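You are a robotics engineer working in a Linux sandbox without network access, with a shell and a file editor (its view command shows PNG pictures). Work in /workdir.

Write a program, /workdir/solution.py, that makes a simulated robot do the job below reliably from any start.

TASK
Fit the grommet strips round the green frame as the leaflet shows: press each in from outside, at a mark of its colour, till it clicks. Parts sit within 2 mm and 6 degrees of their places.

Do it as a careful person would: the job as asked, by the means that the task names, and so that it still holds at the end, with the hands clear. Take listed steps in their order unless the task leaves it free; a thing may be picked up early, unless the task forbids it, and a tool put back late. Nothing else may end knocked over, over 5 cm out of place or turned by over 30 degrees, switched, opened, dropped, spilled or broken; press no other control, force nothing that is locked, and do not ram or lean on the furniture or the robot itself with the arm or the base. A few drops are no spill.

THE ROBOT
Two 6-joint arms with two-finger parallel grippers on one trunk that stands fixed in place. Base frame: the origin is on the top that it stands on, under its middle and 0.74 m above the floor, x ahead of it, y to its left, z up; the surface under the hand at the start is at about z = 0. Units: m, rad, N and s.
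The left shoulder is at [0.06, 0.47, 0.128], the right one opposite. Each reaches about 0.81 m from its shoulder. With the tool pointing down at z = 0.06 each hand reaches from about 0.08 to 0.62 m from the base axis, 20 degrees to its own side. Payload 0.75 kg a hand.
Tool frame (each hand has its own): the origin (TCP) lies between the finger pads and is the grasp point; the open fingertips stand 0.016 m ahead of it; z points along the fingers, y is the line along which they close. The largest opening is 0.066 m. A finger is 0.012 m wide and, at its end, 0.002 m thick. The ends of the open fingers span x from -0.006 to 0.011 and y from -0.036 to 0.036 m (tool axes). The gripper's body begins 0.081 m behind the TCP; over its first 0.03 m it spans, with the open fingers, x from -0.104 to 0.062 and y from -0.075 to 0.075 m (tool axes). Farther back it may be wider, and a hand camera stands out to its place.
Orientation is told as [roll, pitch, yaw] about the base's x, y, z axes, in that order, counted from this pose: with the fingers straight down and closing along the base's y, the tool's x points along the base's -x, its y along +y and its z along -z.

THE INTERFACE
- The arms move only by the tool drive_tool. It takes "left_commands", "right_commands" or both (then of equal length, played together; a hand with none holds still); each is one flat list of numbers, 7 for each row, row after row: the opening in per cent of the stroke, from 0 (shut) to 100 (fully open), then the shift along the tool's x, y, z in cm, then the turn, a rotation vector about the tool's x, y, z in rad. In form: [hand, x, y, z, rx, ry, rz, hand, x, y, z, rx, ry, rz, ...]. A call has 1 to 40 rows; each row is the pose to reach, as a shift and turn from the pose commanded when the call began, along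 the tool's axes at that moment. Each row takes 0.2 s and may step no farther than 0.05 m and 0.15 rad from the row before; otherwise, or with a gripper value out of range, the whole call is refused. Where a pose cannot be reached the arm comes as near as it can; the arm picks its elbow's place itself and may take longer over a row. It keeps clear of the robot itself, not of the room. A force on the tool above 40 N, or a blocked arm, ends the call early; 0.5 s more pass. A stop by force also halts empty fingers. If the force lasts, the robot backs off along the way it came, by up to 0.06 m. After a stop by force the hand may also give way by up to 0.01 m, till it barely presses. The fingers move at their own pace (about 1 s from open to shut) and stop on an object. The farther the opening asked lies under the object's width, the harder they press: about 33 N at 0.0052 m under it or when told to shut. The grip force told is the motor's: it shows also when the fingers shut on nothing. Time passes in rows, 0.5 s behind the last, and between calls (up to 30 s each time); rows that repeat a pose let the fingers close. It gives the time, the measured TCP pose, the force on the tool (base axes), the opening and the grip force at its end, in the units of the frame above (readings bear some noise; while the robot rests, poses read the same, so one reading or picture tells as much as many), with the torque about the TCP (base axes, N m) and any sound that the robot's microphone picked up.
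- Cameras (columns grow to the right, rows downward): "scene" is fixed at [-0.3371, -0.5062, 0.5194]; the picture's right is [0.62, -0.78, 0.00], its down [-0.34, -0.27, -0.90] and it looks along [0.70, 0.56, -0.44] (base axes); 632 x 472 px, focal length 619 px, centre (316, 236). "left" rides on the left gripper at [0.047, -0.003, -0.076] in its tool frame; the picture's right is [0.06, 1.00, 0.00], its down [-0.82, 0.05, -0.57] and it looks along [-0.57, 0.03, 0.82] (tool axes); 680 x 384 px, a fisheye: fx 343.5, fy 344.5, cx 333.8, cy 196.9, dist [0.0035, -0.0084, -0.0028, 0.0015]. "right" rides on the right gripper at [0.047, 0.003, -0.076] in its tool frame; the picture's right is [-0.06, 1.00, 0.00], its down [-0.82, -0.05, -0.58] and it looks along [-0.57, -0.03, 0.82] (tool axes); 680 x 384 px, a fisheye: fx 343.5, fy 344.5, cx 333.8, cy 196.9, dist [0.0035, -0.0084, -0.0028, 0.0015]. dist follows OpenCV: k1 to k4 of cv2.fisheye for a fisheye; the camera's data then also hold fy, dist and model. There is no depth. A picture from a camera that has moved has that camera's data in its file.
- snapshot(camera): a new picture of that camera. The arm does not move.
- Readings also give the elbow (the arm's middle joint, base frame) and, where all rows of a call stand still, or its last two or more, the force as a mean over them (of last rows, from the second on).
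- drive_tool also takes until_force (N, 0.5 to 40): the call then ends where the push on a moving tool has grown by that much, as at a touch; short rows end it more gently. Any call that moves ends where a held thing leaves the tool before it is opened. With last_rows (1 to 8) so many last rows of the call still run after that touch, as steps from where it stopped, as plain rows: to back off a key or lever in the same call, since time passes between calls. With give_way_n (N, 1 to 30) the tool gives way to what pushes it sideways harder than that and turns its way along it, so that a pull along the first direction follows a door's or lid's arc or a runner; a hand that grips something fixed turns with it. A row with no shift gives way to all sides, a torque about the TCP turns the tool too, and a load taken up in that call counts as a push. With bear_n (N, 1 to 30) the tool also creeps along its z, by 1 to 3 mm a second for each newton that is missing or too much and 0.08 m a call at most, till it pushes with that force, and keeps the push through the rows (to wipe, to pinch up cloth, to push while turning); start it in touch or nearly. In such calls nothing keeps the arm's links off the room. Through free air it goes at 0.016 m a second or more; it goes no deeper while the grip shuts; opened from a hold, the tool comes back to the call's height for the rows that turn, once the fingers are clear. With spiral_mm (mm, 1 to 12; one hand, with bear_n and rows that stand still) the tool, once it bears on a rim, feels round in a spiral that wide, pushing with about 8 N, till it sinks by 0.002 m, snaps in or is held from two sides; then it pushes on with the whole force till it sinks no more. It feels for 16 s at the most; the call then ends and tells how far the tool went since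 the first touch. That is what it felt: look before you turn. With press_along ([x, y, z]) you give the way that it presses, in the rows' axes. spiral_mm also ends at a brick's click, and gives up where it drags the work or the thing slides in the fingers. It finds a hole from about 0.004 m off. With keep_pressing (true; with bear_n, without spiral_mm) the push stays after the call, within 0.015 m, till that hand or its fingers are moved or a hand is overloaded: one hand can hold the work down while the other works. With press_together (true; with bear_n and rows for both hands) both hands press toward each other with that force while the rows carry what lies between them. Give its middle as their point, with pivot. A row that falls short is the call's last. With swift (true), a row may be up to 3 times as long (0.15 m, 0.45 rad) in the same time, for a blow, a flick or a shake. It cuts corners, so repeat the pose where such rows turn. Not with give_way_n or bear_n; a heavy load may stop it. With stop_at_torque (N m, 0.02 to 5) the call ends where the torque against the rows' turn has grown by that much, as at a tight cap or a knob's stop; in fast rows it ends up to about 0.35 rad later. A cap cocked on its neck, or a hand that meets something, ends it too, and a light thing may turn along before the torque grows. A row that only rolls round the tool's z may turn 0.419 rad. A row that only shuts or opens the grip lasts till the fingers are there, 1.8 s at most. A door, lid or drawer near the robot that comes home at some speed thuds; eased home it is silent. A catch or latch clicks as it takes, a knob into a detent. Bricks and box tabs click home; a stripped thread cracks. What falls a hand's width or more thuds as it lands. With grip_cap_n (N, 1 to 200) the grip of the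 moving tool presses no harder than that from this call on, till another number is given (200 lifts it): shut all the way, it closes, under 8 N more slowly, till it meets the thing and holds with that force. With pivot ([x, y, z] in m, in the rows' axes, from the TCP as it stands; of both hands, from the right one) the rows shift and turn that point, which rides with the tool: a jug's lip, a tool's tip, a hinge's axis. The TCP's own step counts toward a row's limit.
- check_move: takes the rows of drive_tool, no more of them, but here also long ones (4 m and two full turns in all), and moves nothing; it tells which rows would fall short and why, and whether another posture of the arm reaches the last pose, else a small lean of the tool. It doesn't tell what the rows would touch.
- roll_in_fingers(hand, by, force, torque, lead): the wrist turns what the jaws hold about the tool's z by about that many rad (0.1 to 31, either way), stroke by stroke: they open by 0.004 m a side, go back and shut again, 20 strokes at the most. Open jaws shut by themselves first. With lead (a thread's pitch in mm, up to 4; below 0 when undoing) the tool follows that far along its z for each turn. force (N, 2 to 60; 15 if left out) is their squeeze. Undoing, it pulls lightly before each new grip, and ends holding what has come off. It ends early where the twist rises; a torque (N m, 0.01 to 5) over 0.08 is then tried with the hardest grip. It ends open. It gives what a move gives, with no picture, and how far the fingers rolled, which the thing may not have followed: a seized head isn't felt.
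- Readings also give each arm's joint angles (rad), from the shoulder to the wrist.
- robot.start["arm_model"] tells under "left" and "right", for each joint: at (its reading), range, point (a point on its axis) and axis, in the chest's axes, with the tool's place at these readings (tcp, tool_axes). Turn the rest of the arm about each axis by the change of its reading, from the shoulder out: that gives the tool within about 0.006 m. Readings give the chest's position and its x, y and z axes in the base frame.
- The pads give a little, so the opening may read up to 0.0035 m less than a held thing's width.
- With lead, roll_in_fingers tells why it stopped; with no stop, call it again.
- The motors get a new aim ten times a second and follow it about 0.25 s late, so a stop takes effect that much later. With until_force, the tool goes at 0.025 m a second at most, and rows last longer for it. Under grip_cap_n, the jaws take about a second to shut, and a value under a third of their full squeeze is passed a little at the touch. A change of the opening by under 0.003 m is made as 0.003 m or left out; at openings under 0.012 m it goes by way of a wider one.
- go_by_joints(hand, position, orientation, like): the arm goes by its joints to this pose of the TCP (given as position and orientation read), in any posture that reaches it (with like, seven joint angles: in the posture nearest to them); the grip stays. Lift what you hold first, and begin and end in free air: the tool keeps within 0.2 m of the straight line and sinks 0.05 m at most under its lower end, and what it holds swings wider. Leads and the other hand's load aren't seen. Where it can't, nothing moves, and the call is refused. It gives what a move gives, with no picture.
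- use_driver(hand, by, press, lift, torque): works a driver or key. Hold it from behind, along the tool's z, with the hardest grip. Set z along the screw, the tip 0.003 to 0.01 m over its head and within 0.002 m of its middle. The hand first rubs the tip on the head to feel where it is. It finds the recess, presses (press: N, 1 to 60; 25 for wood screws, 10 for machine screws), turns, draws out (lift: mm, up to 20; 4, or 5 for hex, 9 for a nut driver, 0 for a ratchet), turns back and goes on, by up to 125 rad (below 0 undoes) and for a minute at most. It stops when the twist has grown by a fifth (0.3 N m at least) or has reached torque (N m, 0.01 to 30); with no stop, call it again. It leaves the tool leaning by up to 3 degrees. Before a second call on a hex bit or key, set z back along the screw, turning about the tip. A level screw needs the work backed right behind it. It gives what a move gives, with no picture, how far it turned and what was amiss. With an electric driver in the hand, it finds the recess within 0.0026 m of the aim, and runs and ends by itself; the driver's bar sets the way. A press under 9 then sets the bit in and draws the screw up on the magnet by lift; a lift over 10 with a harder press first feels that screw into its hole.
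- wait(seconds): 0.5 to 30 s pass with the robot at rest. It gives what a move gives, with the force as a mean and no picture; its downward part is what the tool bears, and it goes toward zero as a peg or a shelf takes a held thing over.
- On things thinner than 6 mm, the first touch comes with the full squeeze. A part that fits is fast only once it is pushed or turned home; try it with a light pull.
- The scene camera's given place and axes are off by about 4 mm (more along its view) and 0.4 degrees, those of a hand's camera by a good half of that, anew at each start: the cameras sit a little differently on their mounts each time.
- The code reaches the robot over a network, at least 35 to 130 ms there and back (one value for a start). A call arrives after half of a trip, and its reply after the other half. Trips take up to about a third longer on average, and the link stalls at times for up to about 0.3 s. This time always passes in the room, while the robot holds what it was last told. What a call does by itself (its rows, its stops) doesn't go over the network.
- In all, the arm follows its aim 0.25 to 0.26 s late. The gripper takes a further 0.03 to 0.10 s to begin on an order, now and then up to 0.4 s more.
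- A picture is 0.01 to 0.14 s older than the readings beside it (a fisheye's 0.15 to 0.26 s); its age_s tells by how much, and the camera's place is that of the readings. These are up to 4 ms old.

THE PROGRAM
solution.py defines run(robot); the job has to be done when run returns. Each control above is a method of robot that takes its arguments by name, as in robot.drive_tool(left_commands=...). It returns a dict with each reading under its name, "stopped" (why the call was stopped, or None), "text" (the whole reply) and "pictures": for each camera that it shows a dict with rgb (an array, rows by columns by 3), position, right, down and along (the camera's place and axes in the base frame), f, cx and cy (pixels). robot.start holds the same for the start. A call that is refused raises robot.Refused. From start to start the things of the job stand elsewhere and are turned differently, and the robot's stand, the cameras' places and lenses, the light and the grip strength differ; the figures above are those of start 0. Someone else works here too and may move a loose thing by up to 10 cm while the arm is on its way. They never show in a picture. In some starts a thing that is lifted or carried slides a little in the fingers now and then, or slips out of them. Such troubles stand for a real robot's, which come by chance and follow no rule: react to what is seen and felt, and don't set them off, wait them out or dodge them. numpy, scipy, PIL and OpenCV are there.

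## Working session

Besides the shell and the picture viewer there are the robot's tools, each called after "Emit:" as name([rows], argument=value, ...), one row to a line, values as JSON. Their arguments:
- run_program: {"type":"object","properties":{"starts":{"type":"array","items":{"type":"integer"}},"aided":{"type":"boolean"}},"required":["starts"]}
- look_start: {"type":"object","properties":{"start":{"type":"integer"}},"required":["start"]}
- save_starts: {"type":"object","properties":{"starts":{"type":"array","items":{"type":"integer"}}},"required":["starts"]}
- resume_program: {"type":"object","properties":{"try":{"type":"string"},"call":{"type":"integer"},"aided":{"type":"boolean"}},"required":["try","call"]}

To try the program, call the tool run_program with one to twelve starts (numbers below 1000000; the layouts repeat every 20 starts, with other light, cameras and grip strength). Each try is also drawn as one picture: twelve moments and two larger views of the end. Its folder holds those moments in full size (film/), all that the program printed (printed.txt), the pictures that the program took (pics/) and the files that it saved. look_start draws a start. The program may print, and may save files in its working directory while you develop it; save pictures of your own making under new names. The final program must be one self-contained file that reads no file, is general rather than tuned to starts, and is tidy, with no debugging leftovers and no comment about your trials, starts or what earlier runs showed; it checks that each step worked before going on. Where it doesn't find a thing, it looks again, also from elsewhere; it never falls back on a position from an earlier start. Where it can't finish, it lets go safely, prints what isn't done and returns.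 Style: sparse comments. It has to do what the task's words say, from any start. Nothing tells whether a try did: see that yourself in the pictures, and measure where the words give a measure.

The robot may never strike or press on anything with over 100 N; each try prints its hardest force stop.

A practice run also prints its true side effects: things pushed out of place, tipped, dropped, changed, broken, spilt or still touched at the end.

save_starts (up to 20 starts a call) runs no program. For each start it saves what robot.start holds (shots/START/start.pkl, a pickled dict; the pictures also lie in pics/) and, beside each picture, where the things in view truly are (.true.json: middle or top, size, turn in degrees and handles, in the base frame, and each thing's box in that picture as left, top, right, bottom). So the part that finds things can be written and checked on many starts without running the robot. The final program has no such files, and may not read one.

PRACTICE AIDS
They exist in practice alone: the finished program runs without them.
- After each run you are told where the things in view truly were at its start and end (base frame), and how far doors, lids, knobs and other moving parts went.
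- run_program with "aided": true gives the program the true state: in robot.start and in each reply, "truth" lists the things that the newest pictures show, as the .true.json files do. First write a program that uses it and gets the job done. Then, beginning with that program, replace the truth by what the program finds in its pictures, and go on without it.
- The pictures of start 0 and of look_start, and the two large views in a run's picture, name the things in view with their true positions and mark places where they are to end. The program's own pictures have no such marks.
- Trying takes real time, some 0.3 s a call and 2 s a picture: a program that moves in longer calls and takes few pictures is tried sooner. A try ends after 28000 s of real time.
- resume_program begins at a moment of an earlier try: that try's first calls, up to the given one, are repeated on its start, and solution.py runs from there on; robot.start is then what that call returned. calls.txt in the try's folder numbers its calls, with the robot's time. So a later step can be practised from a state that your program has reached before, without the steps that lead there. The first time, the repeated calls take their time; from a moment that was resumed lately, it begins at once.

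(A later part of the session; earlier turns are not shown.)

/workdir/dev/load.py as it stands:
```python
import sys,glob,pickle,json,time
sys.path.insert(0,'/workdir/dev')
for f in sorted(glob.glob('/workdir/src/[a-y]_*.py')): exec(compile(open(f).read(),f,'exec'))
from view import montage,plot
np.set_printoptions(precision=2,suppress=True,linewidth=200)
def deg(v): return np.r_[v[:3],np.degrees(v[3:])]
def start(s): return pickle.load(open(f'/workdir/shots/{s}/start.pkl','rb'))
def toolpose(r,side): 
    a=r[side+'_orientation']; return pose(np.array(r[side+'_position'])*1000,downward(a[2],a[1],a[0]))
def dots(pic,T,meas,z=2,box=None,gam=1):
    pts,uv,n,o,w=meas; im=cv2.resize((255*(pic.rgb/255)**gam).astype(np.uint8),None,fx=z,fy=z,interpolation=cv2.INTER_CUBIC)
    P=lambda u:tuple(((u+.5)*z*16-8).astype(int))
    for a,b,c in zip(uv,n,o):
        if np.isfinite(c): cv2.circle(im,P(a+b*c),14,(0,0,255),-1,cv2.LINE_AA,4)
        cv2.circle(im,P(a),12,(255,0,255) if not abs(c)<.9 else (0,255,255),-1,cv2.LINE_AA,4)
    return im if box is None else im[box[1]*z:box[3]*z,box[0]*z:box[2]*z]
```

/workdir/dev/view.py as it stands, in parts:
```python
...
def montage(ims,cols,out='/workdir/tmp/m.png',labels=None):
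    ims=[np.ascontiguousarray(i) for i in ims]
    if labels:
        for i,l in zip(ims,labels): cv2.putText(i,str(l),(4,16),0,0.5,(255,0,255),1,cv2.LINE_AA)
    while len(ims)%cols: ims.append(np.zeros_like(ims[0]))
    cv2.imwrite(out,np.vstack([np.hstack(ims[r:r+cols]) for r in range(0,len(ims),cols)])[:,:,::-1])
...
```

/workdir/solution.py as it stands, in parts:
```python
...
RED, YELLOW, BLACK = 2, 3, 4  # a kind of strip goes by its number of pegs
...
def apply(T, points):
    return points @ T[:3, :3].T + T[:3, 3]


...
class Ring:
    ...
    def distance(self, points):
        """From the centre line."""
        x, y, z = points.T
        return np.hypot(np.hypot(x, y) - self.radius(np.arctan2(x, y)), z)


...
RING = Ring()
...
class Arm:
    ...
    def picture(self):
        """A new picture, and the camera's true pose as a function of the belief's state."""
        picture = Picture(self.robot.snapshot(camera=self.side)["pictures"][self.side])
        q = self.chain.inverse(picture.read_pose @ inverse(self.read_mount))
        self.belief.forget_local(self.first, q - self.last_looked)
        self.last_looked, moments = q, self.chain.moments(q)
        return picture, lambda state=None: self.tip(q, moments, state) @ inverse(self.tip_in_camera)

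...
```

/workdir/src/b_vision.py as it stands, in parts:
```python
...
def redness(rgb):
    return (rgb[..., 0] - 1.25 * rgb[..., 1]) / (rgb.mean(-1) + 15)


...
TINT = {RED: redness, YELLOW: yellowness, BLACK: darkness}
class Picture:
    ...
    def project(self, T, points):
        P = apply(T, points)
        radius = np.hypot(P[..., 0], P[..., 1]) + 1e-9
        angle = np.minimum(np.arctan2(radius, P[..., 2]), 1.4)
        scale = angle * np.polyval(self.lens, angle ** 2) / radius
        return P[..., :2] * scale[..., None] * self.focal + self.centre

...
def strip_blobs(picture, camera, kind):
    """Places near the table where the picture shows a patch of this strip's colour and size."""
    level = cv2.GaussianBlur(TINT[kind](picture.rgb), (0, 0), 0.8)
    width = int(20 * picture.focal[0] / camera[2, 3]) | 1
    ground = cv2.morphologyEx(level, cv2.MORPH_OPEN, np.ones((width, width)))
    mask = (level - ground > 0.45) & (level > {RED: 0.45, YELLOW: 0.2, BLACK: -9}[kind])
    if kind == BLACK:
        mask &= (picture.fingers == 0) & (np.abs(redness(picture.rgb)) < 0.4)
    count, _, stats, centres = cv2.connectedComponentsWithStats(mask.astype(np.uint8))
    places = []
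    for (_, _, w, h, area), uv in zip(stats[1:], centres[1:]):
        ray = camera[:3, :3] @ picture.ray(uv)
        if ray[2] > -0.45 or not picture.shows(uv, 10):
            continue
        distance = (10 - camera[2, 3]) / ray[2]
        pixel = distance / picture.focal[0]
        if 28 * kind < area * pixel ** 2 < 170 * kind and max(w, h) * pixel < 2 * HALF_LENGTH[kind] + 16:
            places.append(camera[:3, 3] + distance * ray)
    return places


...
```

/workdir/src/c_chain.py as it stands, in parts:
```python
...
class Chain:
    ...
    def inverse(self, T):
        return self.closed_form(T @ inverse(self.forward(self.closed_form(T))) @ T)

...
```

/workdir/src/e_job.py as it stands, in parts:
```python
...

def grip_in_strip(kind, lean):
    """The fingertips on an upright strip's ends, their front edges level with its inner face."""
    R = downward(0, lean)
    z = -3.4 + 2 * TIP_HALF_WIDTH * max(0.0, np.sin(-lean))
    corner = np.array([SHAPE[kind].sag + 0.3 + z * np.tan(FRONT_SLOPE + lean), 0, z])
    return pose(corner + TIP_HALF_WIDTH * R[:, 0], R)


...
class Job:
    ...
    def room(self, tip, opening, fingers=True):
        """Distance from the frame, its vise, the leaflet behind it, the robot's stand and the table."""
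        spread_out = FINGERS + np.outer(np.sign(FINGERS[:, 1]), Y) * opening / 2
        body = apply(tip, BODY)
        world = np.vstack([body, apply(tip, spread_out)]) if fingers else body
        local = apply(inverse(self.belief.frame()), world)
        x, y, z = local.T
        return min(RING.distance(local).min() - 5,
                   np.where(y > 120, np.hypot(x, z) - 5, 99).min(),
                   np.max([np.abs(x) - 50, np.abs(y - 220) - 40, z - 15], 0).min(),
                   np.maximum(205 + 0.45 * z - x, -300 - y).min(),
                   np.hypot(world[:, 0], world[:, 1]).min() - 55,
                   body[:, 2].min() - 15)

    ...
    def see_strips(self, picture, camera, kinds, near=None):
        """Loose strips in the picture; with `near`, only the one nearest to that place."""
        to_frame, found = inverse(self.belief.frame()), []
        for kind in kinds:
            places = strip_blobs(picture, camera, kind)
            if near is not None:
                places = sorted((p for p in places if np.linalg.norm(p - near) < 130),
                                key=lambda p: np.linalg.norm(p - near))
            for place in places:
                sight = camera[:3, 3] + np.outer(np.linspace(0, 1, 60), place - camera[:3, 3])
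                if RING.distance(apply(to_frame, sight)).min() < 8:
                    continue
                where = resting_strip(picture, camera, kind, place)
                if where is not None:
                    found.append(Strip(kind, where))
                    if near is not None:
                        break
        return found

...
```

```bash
        ways = [(abs(lean + 0.15) + 0.35 * (arm is self.left), arm, lean) for arm in self.arms for lean in self.LEANS
                if self.insertion_fits(arm, inverse(grip_in_strip(kind, lean)), k, 0.38)]
        if not ways:
            raise Trouble("no arm reaches the place")
        return [way[1:] for way in sorted(ways, key=lambda way: way[0])]

    def plan_grip(self, strip, ways):
        """An arm and a lean to take the strip with: one of the ways if it can be, else any."""
        opening = 2 * HALF_LENGTH[strip.kind] + 14
        turns = [T for T in both_ways_up(strip.pose) if abs(attitude(T)[1]) < 2.1]
        others = [(arm, T, lean - attitude(T)[1]) for arm in self.arms[::-1] for T in turns
                  for lean in np.arange(-0.75, 0.56, 0.1)]
        direct = [(arm, turns[0], lean) for arm, lean in ways if abs(lean + attitude(turns[0])[1]) < 0.7]
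        for margin in (6, 1):
            for arm, T, lean in direct + sorted(others, key=lambda other: abs(other[2] + 0.15)):
                tip = grip_on(T, strip.kind, lean)
                if arm.solve(tip) is not None and self.can_descend(arm, tip, opening, margin):
                    return arm, T, lean
        return None

    def plan_relay(self, arm, ways):
        """A pose on the bare table where this arm can leave its strip and the inserting arm take it."""
        kind = arm.load.kind
        opening = 2 * HALF_LENGTH[kind] + 14
        pitch = np.clip(lean_of(arm.held), -0.75, 0.5) - lean_of(arm.held)
        spots = np.array([(x, y, 0.0) for x in range(110, 470, 15) for y in range(-140, 120, 15)])
        local = apply(inverse(self.belief.frame()), spots)
        taken = np.array(self.board + [strip.pose[:3, 3] for strip in self.loose])
        free = np.min([np.hypot(local[:, 0], local[:, 1]) - 120, np.hypot(*spots.T[:2]) - 110,
                       np.linalg.norm(spots[:, None] - taken, axis=2).min(1) - 35, 100 - local[:, 0]]
                      + [(575 - np.linalg.norm(spots - a.chain.shoulder * [1, 1, 0], axis=1)) * 2
                         for a in self.arms], 0)
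        choices = [(spot, yaw) for spot in spots[np.argsort(-free)[:25]]
                   for yaw in sorted(np.arange(-np.pi, np.pi, np.pi / 6), key=abs)]
        for margin in (14, 6):
            for taker, lean in ways[:3]:
                for spot, yaw in ([self.relay] if self.relay else []) + choices:
                    down = pose(spot, turned(yaw, pitch))
                    down = shifted(down, -Z * underside(down, kind))
                    upright = pose(spot + Z * HALF_HEIGHT, turned(yaw))
                    if (self.can_descend(taker, grip_on(upright, kind, lean), opening, margin)
                            and self.can_descend(arm, down @ inverse(arm.held), opening, margin)):
                        self.relay = spot, yaw
                        return down, upright
        raise Trouble("there is no free spot to put the strip down")

    def plan_pinch(self, k):
        ways = [(abs(lean) + 0.2 * arm.parked, arm, downward(yaw, lean)) for arm in self.arms
                for yaw in (np.pi / 2, -np.pi / 2) for lean in np.arange(-0.5, 0.51, 0.1)]
        for _, arm, R in sorted(ways, key=lambda way: way[0]):
            poses = [self.seat(k) @ pose([2.2, 0, z], R) for z in (-3, 26)]
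            if all(arm.solve(T, 0.34) is not None and self.room(T, 0, False) > 0 for T in poses):
                return arm, R
        raise Trouble("no arm reaches over the strip")

    # Handling.

    def spot_again(self, arm, strip):
        """Updates the strip's pose from a new picture; tells whether it lay about as expected."""
        found = self.see_strips(*self.look(arm), [strip.kind], strip.pose[:3, 3])
        if not found:
            return False
        moves = [(to_vector(inverse(strip.pose) @ T), T) for T in both_ways_up(found[0].pose)]
        move, strip.pose = max(moves, key=lambda m: np.trace(strip.pose[:3, :3].T @ m[1][:3, :3]))
        self.note([strip])
        return np.linalg.norm(move[:3]) < 14 and np.linalg.norm(move[3:]) < 0.3

    def search_round(self, arm, kind, place):
        """Looks down on the table round a place where a strip has gone missing."""
        for yaw, back in ((0, 0), (0, 70), (0, -70), (1.5, 0), (-1.5, 0)):
            heading = yaw + angle_about(Z, X, place - arm.chain.shoulder)
            self.view_from(arm, *(place - turned(heading) @ X * (20 + back))[:2], 135, heading)
            known = [strip.pose[:2, 3] for strip in self.loose if strip.kind == kind]
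            found = [strip for strip in self.see_strips(*self.look(arm), [kind])
                     if all(np.linalg.norm(strip.pose[:2, 3] - other) > 16 for other in known)]
            self.note(found)
            if found:
                return

    def pick(self, strip, ways):
        """Takes the strip by its ends; gives the arm that holds it."""
        plan = self.plan_grip(strip, ways)
        if plan is None:
            raise Trouble("the strip lies where no hand can take it")
        arm, strip.pose, lean = plan
        self.use(arm)
        length = 2 * HALF_LENGTH[strip.kind]

        def grip(up):
            return shifted(grip_on(strip.pose, strip.kind, lean), Z * up)

        arm.opening = length + 14
        arm.travel(grip(30))
        approach = Approach(arm, grip(15), -Z, 10)
        approach.come(grip(18))
        for _ in range(3):
            before = strip.pose
            if not self.spot_again(arm, strip):
                if strip.pose is before:
                    self.loose.remove(strip)
                    self.search_round(arm, strip.kind, before[:3, 3])
                return None
            near = approach.miss(grip(15), np.zeros((1, 3))) < 5
            approach.settle(grip(15), 0.9)
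            if near:
                break
        approach.advance(grip(0))
        arm.grip(0)
        if abs(arm.width() - length + 1) > 2.5:
            arm.grip(length + 14)
            raise Trouble("the fingers did not close on the strip's ends")
        self.loose.remove(strip)
        held = inverse(arm.tip()) @ strip.pose
        arm.load, arm.held = strip, pose(held[:3, 3] * [1, 0, 1], downward(0, lean_of(held)).T)
        arm.lift(strip.pose[2, 3] + 25)
        self.look(arm)
        return arm

    def put_down(self, arm, ways):
        strip = arm.load
        down, upright = self.plan_relay(arm, ways)
        arm.travel(shifted(down @ inverse(arm.held), Z * 28))
        self.look(arm)
        tip = down @ inverse(arm.held)
        approach = Approach(arm, shifted(tip, Z * 10), -Z, 10)
        approach.settle(shifted(tip, Z * 12), 1.5)
        approach.advance(shifted(tip, Z * -2.5))
        arm.load, strip.pose = None, upright
        self.note([strip])
        arm.grip(2 * HALF_LENGTH[strip.kind] + 14)
        arm.lift(40)

    def fetch(self, kind, k):
        """Gets a strip into a hand, held so that it can go in at the place; gives that arm."""
        ways = self.ways_to_insert(kind, k)
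        for _ in range(10):
            arm = next((arm for arm in self.arms if arm.load), None)
            if arm is None:
                if not any(strip.kind == kind for strip in self.loose):
                    self.survey([kind], 1)
                strips = [strip for strip in self.loose if strip.kind == kind]
                if not strips:
                    raise Trouble(f"no loose {COLOUR[kind]} strip was found")
                self.pick(strips[-1], ways)
            elif free_depth(arm.held, kind)[1] and self.insertion_fits(arm, arm.held, k, 0.3):
                return arm
            else:
                self.put_down(arm, ways)
        raise Trouble("the strip could not be taken in a good grip")

    def insert(self, arm, k):
        """Slides the pegs into their holes and lets go."""
        kind = arm.load.kind

        def hand(x, y=0.0, z=0.0):
            return self.seat(k) @ pose([x, y, z]) @ inverse(arm.held)

        arm.travel(hand(-26, 0, 26))
        self.look(arm, True)
        arm.follow([arm.reach(hand(-26))])
        approach = Approach(arm, hand(-13), self.seat(k)[:3, 0], 12)
        approach.come(hand(-17))
        for nudge in self.NUDGES:
            for attempt in range(6):
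                approach.settle(hand(-13, *nudge), 0.45 if attempt else 1.2, apply(arm.held, SHAPE[kind].tips))
                _, camera = self.look(arm, True)
                if not free_depth(arm.held, kind)[1]:
                    raise Trouble("the strip has slid in the fingers")
                pegs = apply(arm.held, SHAPE[kind].tips)
                if approach.miss(hand(-13, *nudge), pegs, camera @ arm.tip_in_camera) < 0.5 + 0.05 * attempt:
                    break
            approach.advance(hand(-free_depth(arm.held, kind)[0], *nudge))
            self.belief.loosen_frame(0.4)
            there = inverse(self.seat(k)) @ arm.tip() @ arm.held
            if there[0, 3] > -5.8 and np.abs(there[1:3, 3]).max() < 2.5:
                arm.load = None
                self.entered.append((kind, k))
                arm.grip(2 * HALF_LENGTH[kind] + 8)
                here, out = arm.tip(), -self.seat(k)[:3, 0]
                arm.follow([arm.reach(shifted(here, out * a + Z * b), 8) for a, b in ((6, 3), (12, 22))], step=8.0)
                return
            approach.come(hand(-15))
        raise Trouble("the pegs did not find their holes")

    def press_home(self, kind, k):
        """Squeezes the strip against the frame from outside until it clicks."""
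        arm, R = self.plan_pinch(k)
        self.use(arm)

        def hand(z):
            return self.seat(k) @ pose([2.2, 0, z], R)

        arm.travel(hand(26), FRAME_HEIGHT + 28 if np.linalg.norm((arm.tip() - hand(0))[:2, 3]) < 40 else Arm.TRAVEL_HEIGHT)
        arm.grip(32)
        arm.clicked = False
        for height in (-1.0, 2.5, -3.5, 1.0):
            approach = Approach(arm, hand(14), -Z, 10)
            approach.come(hand(16))
            self.look(arm, True)
            approach.settle(hand(14), 0.8)
            approach.advance(hand(height))
            arm.grip(0)
            width = arm.width()
            arm.grip(32)
            self.belief.loosen_frame(0.7)
            arm.lift(FRAME_HEIGHT + 24)
            if arm.clicked:
                return
            if width < 9:
                self.entered.remove((kind, k))
                raise Trouble("the strip is not in its holes")
        raise Trouble("the strip did not click")

    def recover(self):
        """Brings the hands clear, and finds out what has become of a strip that was held."""
        for arm in self.arms:
            here = arm.tip()
            if here[2, 3] < FRAME_HEIGHT + 15 and RING.distance(apply(inverse(self.belief.frame()), here[None, :3, 3]))[0] < 25:
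                if arm.load:
                    arm.follow([arm.reach(shifted(here, -(here @ arm.held)[:3, 0] * 16), 8)], step=6.0)
                else:
                    arm.grip(max(arm.opening, 32))
            if arm.load:
                arm.grip(0)
                if abs(arm.width() - 2 * HALF_LENGTH[arm.load.kind] + 1) > 2.5:
                    kind, arm.load = arm.load.kind, None
                    arm.grip(STROKE)
                    self.search_round(arm, kind, here[:3, 3])
            arm.lift(Arm.TRAVEL_HEIGHT)

    def fit_strip(self, kind, k):
        for _ in range(7):
            try:
                if (kind, k) not in self.entered:
                    self.insert(self.fetch(kind, k), k)
                self.press_home(kind, k)
                return True
            except Trouble as trouble:
                print(f"{COLOUR[kind]} strip at hole {k}: {trouble}")
                try:
                    self.recover()
                except Trouble as trouble:
                    print(trouble)
        return False

    def prepare(self):
        self.find_frame()
        self.learn_arm(self.left, ((-17.5, 110), (-23, 60), (-4, 60), (12.5, 60)))
        self.learn_arm(self.right, ((-29, 110), (35, 60), (-23, 60)))
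        self.survey(list(COLOUR), len(PLACES))
        self.board = [strip.pose[:3, 3] for strip in self.loose]


def run(robot):
    job = Job(robot)
    job.prepare()
    for kind, k in PLACES:
        if not job.fit_strip(kind, k):
            print(f"Not done: the {COLOUR[kind]} strip at hole {k}.")
    for arm in job.arms:
        arm.park()
E
cat > z_debug.py <<'E'


# ======== debug hooks (not part of the final file)
import pickle, time, traceback, functools, copy
np.set_printoptions(precision=2, suppress=True, linewidth=200)
LOG = []; TRACE = []; NCALL = [0]; CLOCK = [0.0]; DEPTH = [0]; STATES = {}
def deg(v): return np.r_[v[:3], np.degrees(v[3:])]
def T_(*a): TRACE.append('%4d %6.1f %s' % (NCALL[0], CLOCK[0], ' ' * DEPTH[0] + ' '.join(('%.2f' % x if isinstance(x, float) else str(x)) for x in a)))
class Proxy:
    def __init__(s, r): s.r = r; s.start = r.start; s.Refused = r.Refused
    def __getattr__(s, name):
        def call(**kw):
            o = getattr(s.r, name)(**kw); NCALL[0] += 1; CLOCK[0] = o.get('t', CLOCK[0])
            e = {k: v for k, v in o.items() if k != 'pictures'}
            e['pictures'] = {c: {k: v for k, v in p.items() if k != 'rgb'} for c, p in (o.get('pictures') or {}).items()}
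            LOG.append(('call', NCALL[0], name, kw, e))
            for l in o['text'].split('\n'):
                if 'out of reach' in l or l.startswith(('heard', 'stopped')) or 'short' in l: T_('!!', l[:230])
            return o
        return call
def hook(cls, name, before=None, after=None):
    f = getattr(cls, name)
    @functools.wraps(f)
    def g(*a, **k):
        if before: before(*a, **k)
        DEPTH[0] += 1
        try: r = f(*a, **k)
        except Trouble as t:
            if not hasattr(t, 'told'): t.told = 1; T_('TROUBLE', name, str(t)[:150])
            raise
        finally: DEPTH[0] -= 1
        if after: after(r, *a, **k)
        return r
    setattr(cls, name, g)
FITS = []
hook(Fit, '__init__', after=lambda r, s, p, g, prior, *a: (setattr(s, 'm2', s.change @ np.linalg.solve(prior, s.change)), FITS.append(s), FITS.__delitem__(slice(0, -9))))
def after_frame(r, s, arm, pic, camera, insist):
    f = FITS[-1] if FITS and FITS[-1] is not getattr(s, '_f', None) else None
    if f is None: return
    if r or insist: T_('frame', arm.side[0], r, deg(f.change), f.count, f.share, 'm2 %.0f' % f.m2)
    LOG.append(('frame', NCALL[0], arm.side, r, f.pose, f.information, arm.last_looked, arm.tip_in_camera, s.belief.state.copy(), f.count, f.share))
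hook(Job, 'see_frame', before=lambda s, *a: setattr(s, '_f', FITS[-1] if FITS else None), after=after_frame)
def after_held(r, s, arm, pic):
    G = inverse(arm.held); T_('held', G[:3, 3], 'lean', float(lean_of(arm.held)), 'd', deg(to_vector(inverse(s._h) @ arm.held)), FITS[-1].count, FITS[-1].share)
    LOG.append(('held', NCALL[0], arm.side, arm.load.kind, arm.tip_in_camera @ s._h, arm.tip_in_camera @ arm.held, arm.tip_in_camera))
hook(Job, 'see_held', before=lambda s, arm, pic: setattr(s, '_h', arm.held), after=after_held)
def desc(st): a = attitude(both_ways_up(st.pose)[0]); return '%s%s %.0f/%.0f' % (COLOUR[st.kind][0], np.round(st.pose[:3, 3]).astype(int), *np.degrees(a))
def after_strips(r, s, pic, cam, kinds, near=None):
    T_('strips', len(r), *[desc(x) for x in r]); LOG.append(('strips', NCALL[0], cam, kinds, near, [(x.kind, x.pose) for x in r]))
hook(Job, 'see_strips', after=after_strips)
hook(Approach, 'come', after=lambda r, s, g: (T_('come', (s.arm.tip() - g)[:3, 3] @ np.c_[s.way, np.cross(Z, s.way), Z] if abs(s.way[2]) < .5 else (s.arm.tip() - g)[:3, 3], 'trim', np.round(s.trim * 1000).astype(int)),
     LOG.append(('come', NCALL[0], s.arm.side, s.arm.chain.inverse(s.arm.aim), s.arm.joints(), s.sides, s.run, s.arm.chain.moments(s.arm.joints()), s.passes))))
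hook(Approach, 'advance', after=lambda r, s, g: T_('advance', (s.arm.tip() - g)[:3, 3] @ np.c_[s.way, np.cross(Z, s.way), Z] if abs(s.way[2]) < .5 else (s.arm.tip() - g)[:3, 3], 'F', np.array(s.arm.reply[s.arm.side + '_force'])))
hook(Arm, 'grip', after=lambda r, s, o: T_('grip', s.side[0], float(o), '->', float(s.width())))
hook(Job, 'plan_grip', after=lambda r, s, st, w: T_('plan_grip', desc(st), r and (r[0].side, round(float(r[2]), 2))))
hook(Job, 'ways_to_insert', after=lambda r, s, kind, k: T_('ways', [(a.side[0], l) for a, l in r[:4]]))
hook(Job, 'plan_relay', after=lambda r, s, a, w: T_('relay', s.relay[0], float(np.degrees(s.relay[1]))))
hook(Job, 'plan_pinch', after=lambda r, s, k: T_('pinch', r[0].side, r[1][:, 2]))
for n in ('pick', 'put_down', 'press_home', 'recover', 'search_round', 'survey', 'learn_arm', 'find_frame'):
    hook(Job, n, before=functools.partial(lambda n, *a: T_(n.upper()), n))
K_ = [None]
def rel(s, arm, cam):
    if arm.load and K_[0] is not None:
        E = inverse(s.seat(K_[0])) @ cam @ arm.tip_in_camera @ arm.held
        if abs(E[2, 3]) < 8 and abs(E[0, 3]) < 30:
            tips = apply(E, SHAPE[arm.load.kind].tips).mean(0) - SHAPE[arm.load.kind].tips.mean(0)
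            T_('REL tips', tips, deg(to_vector(E))[3:]); LOG.append(('rel', NCALL[0], arm.side, arm.load.kind, K_[0], tips, E))
hook(Job, 'look', after=lambda r, s, arm, *a: rel(s, arm, r[1]))
hook(Job, 'insert', before=lambda s, arm, k: (T_('INSERT', arm.side, k), K_.__setitem__(0, k)), after=lambda *a: K_.__setitem__(0, None))
JOB = [None]
def look_after_push(r, s, g):
    if abs(s.way[2]) < .5 and s.arm.load and CHECK_PUSH:
        job = JOB[0]; keep = job.belief.state.copy(), job.belief.covariance.copy(), s.arm.held, s.arm.last_looked
        job.belief.loosen_frame(.4); see = job.see_held; job.see_held = lambda *a: None
        try: job.look(s.arm)
        except Trouble: pass
        del job.see_held; job.belief.state, job.belief.covariance, s.arm.held, s.arm.last_looked = keep
hook(Approach, 'advance', after=look_after_push)
def save_state(s, kind, k):
    T_('=====', COLOUR[kind], k, 'frame', s.belief.state[34:] * [1, 1, 57.3]); DEPTH[0] = 0
hook(Job, 'fit_strip', before=save_state, after=lambda r, s, kind, k: T_('DONE' if r else 'FAILED', k))
hook(Job, '__init__', after=lambda r, s, robot: JOB.__setitem__(0, s))
_run = run
def run(robot):
    t0 = time.time(); c0 = time.process_time()
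    try: _run(Proxy(robot))
    except BaseException: print(traceback.format_exc()[-900:])
    finally:
        st = dict(robot.start); st['pictures'] = {c: {k: v for k, v in p.items() if k != 'rgb'} for c, p in st['pictures'].items()}
        pickle.dump((st, LOG), open('log.pkl', 'wb')); open('trace.txt', 'w').write('\n'.join(TRACE) + '\n')
        print('calls', NCALL[0], 'sim', CLOCK[0], 'real %.0f cpu %.0f' % (time.time() - t0, time.process_time() - c0), 'done', sum(' DONE' in l for l in TRACE), 'troubles', sum('TROUBLE' in l for l in TRACE))
CHECK_PUSH = True
E
cat > ../dev/mk.sh <<'E'
#!/bin/bash
# mk.sh [extra python]  -> dev build;  mk.sh final -> clean build
cd /workdir/src
if [ "$1" = final ]; then cat [a-y]_*.py > ../solution.py; else ( cat [a-z]_*.py; echo "$1" ) > ../solution.py; fi
python3 -m py_compile ../solution.py; rm -rf ../__pycache__
E
chmod +x ../dev/mk.sh; cp ../solution.py ../dev/old_solution.py; ../dev/mk.sh
cd ../dev; cat > t22.py <<'E'
from load import *
class R: pass
ims=[]
for s in range(20):
    st=start(s); R.start=st; job=Job(R); out=[]
    th=json.load(open(f'../shots/{s}/pics/000_scene.true.json'))['things']; j=[t for t in th if 'jig' in t['name']][0]
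    F=pose([j['centre'][0]*1000,j['centre'][1]*1000,85],turned(np.radians(j['yaw']+90)))@pose([0,-210.5,0])
    for arm in job.arms:
        class Rb:
            def snapshot(self,camera): return st
        arm.robot=Rb(); arm.find_fingertips()
    arm=job.left; p,cam=arm.picture(); t=time.time(); fr=search_frame(p,cam()); t1=time.time()-t
    if fr is None: print(s,'none'); job.belief.place_frame(F)
    else:
        job.belief.place_frame(fr); t=time.time(); ok=job.see_frame(arm,p,cam,True); print(s,deg(to_vector(inverse(F)@fr))[[0,1,5]],ok,deg(to_vector(inverse(F)@job.belief.frame()))[[0,1,5]],'%.2f %.2f'%(t1,time.time()-t),end=' ')
    for arm in job.arms:
        p,cam=arm.picture(); t=time.time(); n=[len(strip_blobs(p,cam(),k)) for k in(2,3,4)]; S=job.see_strips(p,cam(),[2,3,4])
        print('|',n,[sum(x.kind==k for x in S) for k in(2,3,4)],'bad',sum(abs(attitude(both_ways_up(x.pose)[0])[0])>.3 for x in S),'%.1f'%(time.time()-t),end=' ')
    print()
E
python3 t22.py
```

```text
0 [ 4.   15.5   4.44] True [ 3.94 -1.76  3.51] 0.61 0.12 | [4, 0, 10] [4, 0, 5] bad 0 1.4 | [1, 0, 7] [0, 0, 6] bad 0 0.9 
1 [ 4.    6.5  -0.55] True [ 3.86  1.   -0.9 ] 0.61 0.11 | [2, 0, 7] [1, 0, 6] bad 0 1.0 | [3, 2, 11] [1, 2, 8] bad 3 1.6 
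2 [-5.   -8.5  -0.55] True [-2.57 -1.95  1.68] 0.58 0.11 | [2, 0, 9] [2, 0, 6] bad 1 1.1 | [0, 3, 10] [0, 3, 5] bad 0 1.3 
3 [-3.   -5.5   4.44] True [-1.46 -1.19  3.38] 0.62 0.11 | [6, 0, 7] [6, 0, 5] bad 4 1.2 | [1, 0, 9] [0, 0, 6] bad 0 1.0 
4 [ 7.    5.5  -0.55] True [ 6.64 -4.36 -1.93] 0.57 0.11 | [6, 4, 9] [5, 3, 5] bad 1 1.7 | [1, 0, 5] [0, 0, 4] bad 0 0.7 
5 [ 7.   -0.5  -0.55] True [-4.06 -1.4  -0.52] 0.61 0.12 | [4, 0, 5] [3, 0, 4] bad 3 0.9 | [1, 0, 5] [0, 0, 4] bad 0 0.7 
6 [-4.14  5.36 -0.53] False [-4.14  5.36 -0.53] 0.75 0.00 | [0, 0, 3] [0, 0, 1] bad 1 0.4 | [2, 0, 9] [1, 0, 6] bad 1 1.2 
7 [13.68  0.6   1.47] True [ 1.18 -8.88 -0.25] 0.57 0.13 | [6, 3, 20] [6, 1, 6] bad 6 2.6 | [1, 3, 11] [0, 3, 6] bad 0 1.5 
8 [  1.   -11.5    4.44] True [-2.62 -3.66  3.37] 0.81 0.12 | [2, 1, 16] [1, 1, 6] bad 0 2.0 | [4, 3, 16] [2, 3, 6] bad 2 2.3 
9 [22.   27.5  -0.55] True [  2.91 -16.54  -0.59] 0.63 0.11 | [3, 1, 12] [3, 0, 5] bad 1 1.6 | [2, 0, 7] [0, 0, 6] bad 0 1.0 
10 [ 9.    6.5  -0.55] True [ 4.76 -0.14 -3.04] 0.61 0.12 | [7, 0, 17] [6, 0, 7] bad 6 2.3 | [1, 0, 6] [0, 0, 5] bad 0 0.8 
11 [-8.   -6.5  -0.55] True [ 1.95  8.26 -0.36] 0.60 0.12 | [2, 1, 9] [1, 1, 4] bad 0 1.2 | [2, 1, 12] [0, 1, 5] bad 0 1.4 
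12 [-12.     6.5    4.44] True [6.91 2.74 3.62] 0.56 0.09 | [5, 2, 8] [5, 0, 6] bad 5 1.7 | [4, 1, 16] [3, 1, 6] bad 3 2.7 
13 [ 1.   -3.5  -0.55] True [-2.35  0.11  0.37] 0.57 0.12 | [5, 5, 13] [5, 4, 4] bad 0 2.4 | [3, 0, 6] [0, 0, 6] bad 0 1.0 
14 [ 4.    0.5  -0.55] True [-0.55 -3.55  0.2 ] 0.59 0.11 | [2, 1, 9] [2, 0, 6] bad 2 1.1 | [4, 1, 8] [0, 1, 6] bad 2 1.3 
15 [-2.    8.5  -0.55] True [0.84 2.14 0.9 ] 0.58 0.12 | [2, 0, 7] [1, 0, 6] bad 0 0.9 | [7, 4, 7] [4, 4, 6] bad 1 1.6 
16 [-8.   -2.5  -0.55] True [1.41 1.83 2.22] 0.56 0.11 | [3, 1, 11] [3, 0, 4] bad 0 1.3 | [1, 0, 7] [0, 0, 6] bad 1 0.9 
17 [-2.    0.5  -0.55] True [ 1.05 -1.14  0.98] 0.60 0.11 | [5, 1, 18] [5, 0, 6] bad 3 2.2 | [1, 2, 10] [0, 2, 5] bad 0 1.3 
18 [-8.   -3.5  -0.55] True [-3.84  5.37  1.72] 0.57 0.11 | [2, 0, 7] [1, 0, 5] bad 0 0.9 | [0, 0, 7] [0, 0, 6] bad 0 0.8 
19 [-6.   -0.5  -0.55] True [2.4  2.26 2.  ] 0.61 0.14 | [2, 2, 11] [2, 2, 6] bad 1 1.6 | [1, 0, 4] [0, 0, 4] bad 1 0.6 
```

```bash
cd /workdir/dev; cat > t23.py <<'E'
from load import *
ims=[]
for s,side in ((16,'right'),(12,'right'),(15,'right'),(3,'left'),(10,'left'),(1,'right')):
    st=start(s); p=Picture(st['pictures'][side]); row=[p.rgb[:200].astype(np.uint8)]
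    for kind in (3,2):
        l=TINT[kind](p.rgb)[:200]; row.append(np.dstack([np.clip((l+.5)*140,0,255)]*3).astype(np.uint8))
    cam=p.read_pose
    for k in(2,3,4):
        for pl in strip_blobs(p,cam,k): cv2.circle(row[0],tuple(p.project(inverse(cam),pl).astype(int)),14,{2:(255,0,0),3:(255,255,0),4:(0,0,255)}[k],1)
    ims+=row[:2]
montage(ims,2)
E
python3 t23.py
```

```text
(no output)
```

View /workdir/tmp/m.png

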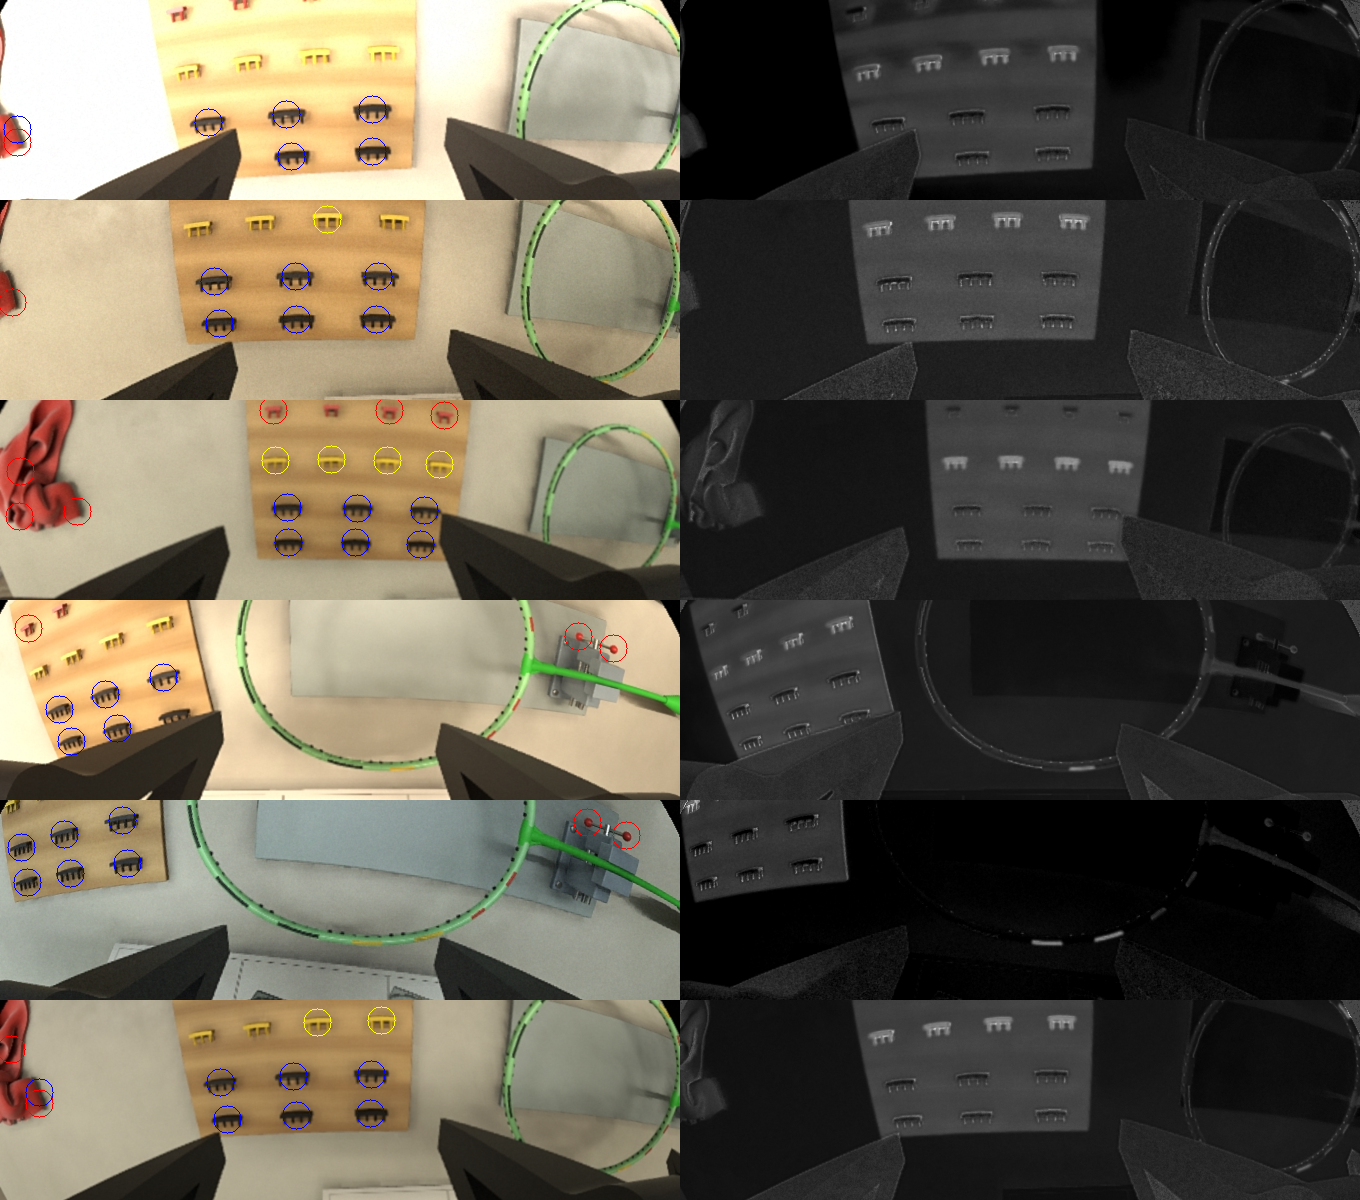

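```bash
cd /workdir/src; python3 - <<'E'
s=open('b_vision.py').read()
a=s.index("    width = int(20 * picture.focal[0]"); b=s.index("    count, _, stats")
s=s[:a]+'''    width = int(20 * picture.focal[0] / camera[2, 3]) | 1
    raised = cv2.morphologyEx(level, cv2.MORPH_TOPHAT, np.ones((width, width)))
    if kind == RED:
        mask = level > 0.42
    elif kind == YELLOW:
        mask = (raised > 0.24) & (level > 0.1) & (picture.fingers == 0)
    else:
        mask = (raised > 0.45) & (np.abs(redness(picture.rgb)) < 0.45) & (picture.fingers == 0)
'''+s[b:].replace("    count, _, stats","    _, _, stats",1)
open('b_vision.py','w').write(s)
s=open('e_job.py').read()
s=s.replace('''                if RING.distance(apply(to_frame, sight)).min() < 8:
''','''                if racket_distance(apply(to_frame, sight)) < 3:
''')
a=s.index("        x, y, z = local.T"); b=s.index("                   np.maximum(205")
s=s[:a]+'''        x, y, z = local.T
        return min(racket_distance(local),
'''+s[b:]
s=s.replace('''def grip_in_strip(''','''def racket_distance(points):
    """Least distance of points, in the frame's axes, from its head, its shaft and the vise."""
    x, y, z = points.T
    return min(RING.distance(points).min() - 5, np.where(y > 120, np.hypot(x, z) - 5, 99).min(),
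               np.max([np.abs(x) - 50, np.abs(y - 220) - 40, z - 15], 0).min())


def grip_in_strip(''')
open('e_job.py','w').write(s)
E
cd ../dev; python3 t22.py | cut -d'|' -f2-; ./mk.sh "PLACES = [PLACES[i] for i in (0, 2, 6, 10)]"; sed -i 's/self.survey(list(COLOUR), len(PLACES))/self.survey(list(COLOUR), len(RING.mark_arcs))/' ../solution.py
```

```text
 [4, 5, 10] [2, 4, 5] bad 0 1.6 | [0, 0, 7] [0, 0, 6] bad 0 0.8 
 [2, 6, 7] [0, 4, 6] bad 1 1.2 | [1, 5, 11] [1, 4, 8] bad 3 1.8 
 [2, 4, 9] [0, 3, 6] bad 0 1.4 | [0, 5, 10] [0, 4, 5] bad 0 1.7 
 [7, 5, 7] [5, 4, 5] bad 6 1.3 | [0, 2, 9] [0, 2, 6] bad 0 1.0 
 [6, 5, 9] [4, 4, 5] bad 0 1.3 | [0, 0, 6] [0, 0, 4] bad 0 0.7 
 [7, 4, 5] [5, 4, 4] bad 2 1.2 | [0, 0, 5] [0, 0, 4] bad 0 0.6 
 [0, 0, 3] [0, 0, 0] bad 0 0.3 | [3, 1, 9] [2, 1, 6] bad 2 1.2 
 [6, 3, 19] [6, 1, 6] bad 6 2.2 | [0, 4, 11] [0, 4, 6] bad 0 1.4 
 [2, 4, 18] [0, 3, 6] bad 0 1.7 | [3, 4, 16] [3, 4, 6] bad 3 2.0 
 [3, 6, 12] [1, 4, 5] bad 0 1.7 | [0, 0, 7] [0, 0, 6] bad 0 0.8 
 [7, 2, 17] [5, 0, 7] bad 6 2.3 | [0, 0, 6] [0, 0, 5] bad 0 0.7 
 [2, 4, 9] [0, 2, 4] bad 0 2.0 | [0, 4, 12] [0, 4, 5] bad 0 2.3 
 [5, 2, 8] [5, 0, 6] bad 5 1.7 | [3, 4, 16] [3, 4, 6] bad 3 2.9 
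 [5, 5, 12] [3, 4, 4] bad 0 2.3 | [0, 0, 6] [0, 0, 6] bad 0 0.9 
 [2, 5, 9] [0, 3, 6] bad 1 1.6 | [1, 8, 8] [1, 7, 6] bad 4 2.2 
 [2, 5, 7] [0, 3, 6] bad 1 1.3 | [4, 4, 7] [4, 4, 6] bad 1 1.8 
 [4, 5, 11] [2, 4, 4] bad 0 1.9 | [0, 4, 7] [0, 4, 6] bad 1 1.4 
 [5, 5, 20] [3, 4, 6] bad 5 2.9 | [0, 4, 10] [0, 4, 5] bad 0 1.7 
 [2, 4, 7] [0, 3, 5] bad 1 1.3 | [0, 0, 7] [0, 0, 6] bad 0 1.0 
 [2, 3, 11] [0, 3, 6] bad 0 1.8 | [0, 0, 4] [0, 0, 4] bad 1 0.6 
```

Emit:
run_program(starts=[0])

```text
start 0: the program ran to its end; ended at 1474 s after 673 calls; force stops 0; side effects: rim strip2 is still touched; picture: runs/026_start0/film.png
truly, at the start (base frame, m): frame jig middle [0.34, 0.309, 0.049], turned -90.0 degrees; short grommet strip middle [0.278, -0.312, 0.013], turned -87.0 degrees; short grommet strip middle [0.275, -0.25, 0.013], turned -87.0 degrees; medium grommet strip middle [0.336, -0.309, 0.013], turned -87.0 degrees; medium grommet strip middle [0.333, -0.247, 0.013], turned -87.0 degrees; long grommet strip middle [0.393, -0.295, 0.013], turned -87.0 degrees; long grommet strip middle [0.388, -0.213, 0.013], turned -87.0 degrees; long grommet strip middle [0.384, -0.131, 0.013], turned -87.0 degrees; long grommet strip middle [0.438, -0.292, 0.013], turned -87.0 degrees; long grommet strip middle [0.433, -0.21, 0.013], turned -87.0 degrees; long grommet strip middle [0.428, -0.129, 0.013], turned -87.0 degrees; medium grommet strip middle [0.329, -0.185, 0.013], turned -87.0 degrees; medium grommet strip middle [0.326, -0.123, 0.013], turned -87.0 degrees; short grommet strip middle [0.271, -0.188, 0.013], turned -87.0 degrees; short grommet strip middle [0.268, -0.127, 0.013], turned -87.0 degrees; grommet strip board middle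 [0.34, -0.216, 0.006], turned -87.0 degrees
truly, at the end (base frame, m): frame jig middle [0.34, 0.309, 0.049], turned -90.0 degrees; short grommet strip middle [0.278, -0.312, 0.013], turned -87.0 degrees; short grommet strip middle [0.275, -0.25, 0.013], turned -87.0 degrees; medium grommet strip middle [0.149, 0.058, 0.005], turned 1.0 degrees; medium grommet strip middle [0.183, -0.046, 0.005], turned -60.0 degrees; long grommet strip middle [0.393, -0.295, 0.013], turned -87.0 degrees; long grommet strip middle [0.388, -0.213, 0.013], turned -87.0 degrees; long grommet strip middle [0.384, -0.131, 0.013], turned -87.0 degrees; long grommet strip middle [0.438, -0.292, 0.013], turned -87.0 degrees; long grommet strip middle [0.433, -0.21, 0.013], turned -87.0 degrees; long grommet strip middle [0.428, -0.129, 0.013], turned -87.0 degrees; medium grommet strip middle [0.329, -0.185, 0.013], turned -87.0 degrees; medium grommet strip middle [0.326, -0.123, 0.013], turned -87.0 degrees; short grommet strip middle [0.271, -0.188, 0.013], turned -87.0 degrees; short grommet strip middle [0.268, -0.127, 0.013], turned -87.0 degrees; grommet strip board middle [0.34, -0.216, 0.006], turned -87.0 degrees
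d grip
black strip at hole 35: the strip could not be taken in a good grip
black strip at hole 35: the strip could not be taken in a good grip
black strip at hole 35: the strip could not be taken in a good grip
black strip at hole 35: the strip could not be taken in a good grip
Not done: the black strip at hole 35.
yellow strip at hole 17.5: the strip could not be taken in a good grip
yellow strip at hole 17.5: the frame is not seen where it was
yellow strip at hole 17.5: the frame is not seen where it was
yellow strip at hole 17.5: the frame is not seen where it was
yellow strip at hole 17.5: the frame is not seen where it was
yellow strip at hole 17.5: the left arm cannot reach its goal
the left arm cannot reach its goal
yellow strip at hole 17.5: the left arm cannot reach its goal
the left arm cannot reach its goal
Not done: the yellow strip at hole 17.5.
red strip at hole 8: the left arm cannot reach its goal
the left arm cannot reach its goal
red strip at hole 8: the left arm cannot reach its goal
the left arm cannot reach its goal
red strip at hole 8: the left arm cannot reach its goal
the left arm cannot reach its goal
red strip at hole 8: the left arm cannot reach its goal
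the left arm cannot reach its goal
red strip at hole 8: the left arm cannot reach its goal
the left arm cannot reach its goal
red strip at hole 8: the left arm cannot reach its goal
the left arm cannot reach its goal
red strip at hole 8: the left arm cannot reach its goal
the left arm cannot reach its goal
Not done: the red strip at hole 8.
", line 1398, in run
    try: _run(Proxy(robot))
         ~~~~^^^^^^^^^^^^^^
  File "solution.py", line 1312, in run
    arm.park()
    ~~~~~~~~^^
  File "solution.py", line 756, in park
    self.travel(pose(self.chain.shoulder * [1, 1, 0] + [230, 150 * inward, 190], downward(0.3 * inward)))
    ~~~~~~~~~~~^^^^^^^^^^^^^^^^^^^^^^^^^^^^^^^^^^^^^^^^^^^^^^^^^^^^^^^^^^^^^^^^^^^^^^^^^^^^^^^^^^^^^^^^^^
  File "solution.py", line 743, in travel
    up = self.vertical(here, steps(here[2, 3], start))
  File "solution.py", line 732, in vertical
    return [self.reach(shifted(T, Z * (z - T[2, 3])), 200 if z > FRAME_HEIGHT + 30 else 8) for z in heights]
            ~~~~~~~~~~^^^^^^^^^^^^^^^^^^^^^^^^^^^^^^^^^^^^^^^^^^^^^^^^^^^^^^^^^^^^^^^^^^^^
  File "solution.py", line 681, in reach
    raise Trouble(f"the {self.side} arm cannot reach its goal")
<run_path>.Trouble: the left arm cannot reach its goal

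calls 673 sim 1474.1 real 725 cpu 74 done 0 troubles 22
```

```bash
cd /workdir/runs/026_start0; head -60 trace.txt | cut -c1-220; grep -n -A28 "= yellow" trace.txt | cut -c1-200
```

```text
   0    0.0 FIND_FRAME
   3    5.1  frame l True [ 0.19 -2.43 -3.24  3.21 -0.82 -0.28] 108 1.00 m2 2
   3    5.1 LEARN_ARM
   6    8.6  frame l True [ 0.69  4.42  2.8  -0.9  -0.29  0.02] 141 0.93 m2 5
   8   10.9  frame l True [-1.   -0.49  2.15 -0.22 -0.21  0.01] 115 0.97 m2 5
  10   16.5  frame l True [-2.01 -1.36 -1.24  0.16  0.    0.2 ] 109 0.92 m2 3
  12   21.1  frame l True [ 0.84  0.14  0.32  0.23 -0.24 -0.01] 108 0.92 m2 2
  12   21.1 LEARN_ARM
  16   32.4  frame r True [ 2.27 -0.44 -0.92 -0.96 -0.25 -1.28] 129 0.98 m2 3
  18   36.8  frame r True [-1.42  1.    0.88  0.05 -0.03  0.03] 109 0.92 m2 1
  20   42.6  frame r True [ 0.11 -0.06  0.12 -0.08  0.11 -0.1 ] 112 0.97 m2 1
  20   42.6 SURVEY
  22   47.3  strips 12 r[ 270 -128   10] 4/0 r[ 273 -191   11] 3/11 r[ 277 -253   10] 2/8 r[ 281 -317    8] 2/8 y[ 333 -187    8] 11/-65 y[ 335 -250    9] 4/4 y[ 339 -313    9] 3/6 b[ 390 -216   11] 3/0 b[ 395 -298   10]
  24   50.9  strips 6 y[ 338 -313   11] 1/17 b[ 385 -134   10] 4/11 b[ 389 -217   13] 3/12 b[ 395 -299   10] 2/12 b[ 434 -214   12] 3/2 b[ 440 -297    9] 2/2
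  26   55.5   frame r True [-1.29  0.62 -0.08  0.1   0.08 -0.03] 90 0.99 m2 1
  26   55.5  strips 8 r[ 282 -318   10] 1/0 r[ 279 -255   10] 3/2 r[ 277 -193    8] 1/2 r[ 272 -129   11] 3/3 y[ 341 -315   10] 0/9 y[ 330 -126   12] 2/8 b[ 389 -135   10] 2/-0 b[ 435 -132    9] 2/3
  26   55.5 ===== black 23 frame [347.37  95.8   -0.3 ]
  26   55.5  ways [('l', 0.22), ('l', 0.29), ('l', 0.36), ('l', 0.43)]
  26   55.5  PICK
  26   55.5   plan_grip b[ 435 -132    9] 2/3 ('right', -0.11)
  28   64.0   come [ 1.6  -2.19 -3.84] trim [0 0 0 0 0 0]
  29   64.0   strips 1 b[ 434 -214   12] 3/1
  29   64.0  PICK
  29   64.0   plan_grip b[ 434 -214   12] 3/1 ('right', -0.16)
  31   70.7   come [ 1.78 -1.14 -1.6 ] trim [0 0 0 0 0 0]
  32   70.7   strips 1 b[ 429 -132   11] 3/-0
  32   70.7  PICK
  32   70.7   plan_grip b[ 429 -132   11] 3/-0 ('right', -0.15)
  34   77.4   come [ 1.45 -0.98 -3.42] trim [0 0 0 0 0 0]
  35   77.4   strips 1 b[ 389 -216   13] 3/-0
  35   77.4  PICK
  35   77.4   plan_grip b[ 389 -216   13] 3/-0 ('right', -0.14)
  37   84.0   come [ 1.06 -1.75 -0.73] trim [0 0 0 0 0 0]
  38   84.0   strips 1 b[ 393 -298   12] 3/0
  38   84.0  PICK
  38   84.0   plan_grip b[ 393 -298   12] 3/0 ('right', -0.15)
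  40   89.9   come [ 1.52 -0.45  1.16] trim [0 0 0 0 0 0]
  41   89.9   strips 1 b[ 388 -216   12] 3/-0
  41   89.9  PICK
  41   89.9   plan_grip b[ 388 -216   12] 3/-0 ('right', -0.15)
  43   96.0   come [ 0.56 -1.92 -0.5 ] trim [0 0 0 0 0 0]
  44   96.0   strips 1 b[ 385 -134   13] 3/-0
  44   96.0  PICK
  44   96.0   plan_grip b[ 385 -134   13] 3/-0 ('right', -0.15)
  46  102.3   come [ 1.41 -1.9  -1.97] trim [0 0 0 0 0 0]
  47  102.3   strips 0
  47  102.3   SEARCH_ROUND
  49  106.7    strips 5 b[ 440 -297   11] 2/4 b[ 391 -216   13] 2/14 b[ 435 -214   12] 2/3 b[ 387 -134   11] 4/14 b[ 431 -132   11] 4/1
  49  106.7  PICK
  49  106.7   plan_grip b[ 431 -132   11] 4/1 ('right', -0.17)
  51  114.1   come [ 1.38 -2.13 -3.14] trim [0 0 0 0 0 0]
  52  114.1   strips 1 b[ 434 -214   12] 3/0
  52  114.1  PICK
  52  114.1   plan_grip b[ 434 -214   12] 3/0 ('right', -0.15)
  54  120.7   come [ 0.82 -1.36 -2.04] trim [0 0 0 0 0 0]
  55  120.7   strips 1 b[ 429 -132   12] 3/-0
  55  120.7  PICK
  55  120.7   plan_grip b[ 429 -132   12] 3/-0 ('right', -0.15)
  57  127.2   come [ 1.37 -1.88 -3.21] trim [0 0 0 0 0 0]
  58  127.2   strips 1 b[ 389 -216   13] 3/-0
685: 532 1170.4 ===== yellow 17.50 frame [347.37  95.8   -0.3 ]
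686- 532 1170.4  ways [('l', -0.05), ('l', 0.05), ('l', 0.15), ('l', 0.22)]
687- 532 1170.4  PICK
688- 532 1170.4   plan_grip y[ 330 -126   12] 2/8 ('right', -0.19)
689- 534 1176.5   come [ 2.16 -1.59 -2.01] trim [0 0 0 0 0 0]
690- 535 1176.5   strips 1 y[ 327 -125   13] 3/2
691- 536 1179.1   come [-0.31 -0.9  -0.49] trim [ 3 -6  3  6 -2 -2]
692- 537 1182.0   come [0.07 0.46 0.31] trim [ 4 -9  5  5 -9 -3]
693- 538 1182.0   strips 1 y[ 331 -188   13] 2/2
694- 538 1182.0  PICK
695- 538 1182.0   plan_grip y[ 331 -188   13] 2/2 ('right', -0.18)
696- 540 1187.8   come [ 1.36 -2.07 -0.3 ] trim [0 0 0 0 0 0]
697- 541 1187.8   strips 1 y[ 334 -250   12] 3/1
698- 541 1187.8  PICK
699- 541 1187.8   plan_grip y[ 334 -250   12] 3/1 ('right', -0.17)
700- 543 1193.9   come [ 1.71 -1.57  1.04] trim [0 0 0 0 0 0]
701- 544 1193.9   strips 1 y[ 330 -188   13] 3/2
702- 544 1193.9  PICK
703- 544 1193.9   plan_grip y[ 330 -188   13] 3/2 ('right', -0.18)
704- 546 1199.8   come [ 1.24 -1.81 -1.02] trim [0 0 0 0 0 0]
705- 547 1199.8   strips 1 y[ 334 -250   13] 3/2
706- 547 1199.8  PICK
707- 547 1199.8   plan_grip y[ 334 -250   13] 3/2 ('right', -0.18)
708- 549 1205.7   come [ 1.93 -1.54  1.14] trim [0 0 0 0 0 0]
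709- 550 1205.7   strips 1 y[ 330 -187   13] 3/2
710- 550 1205.7  PICK
711- 550 1205.7   plan_grip y[ 330 -187   13] 3/2 ('right', -0.18)
712- 552 1211.5   come [ 1.6  -1.66 -0.31] trim [0 0 0 0 0 0]
713- 553 1211.5   strips 1 y[ 327 -126   14] 3/3
```

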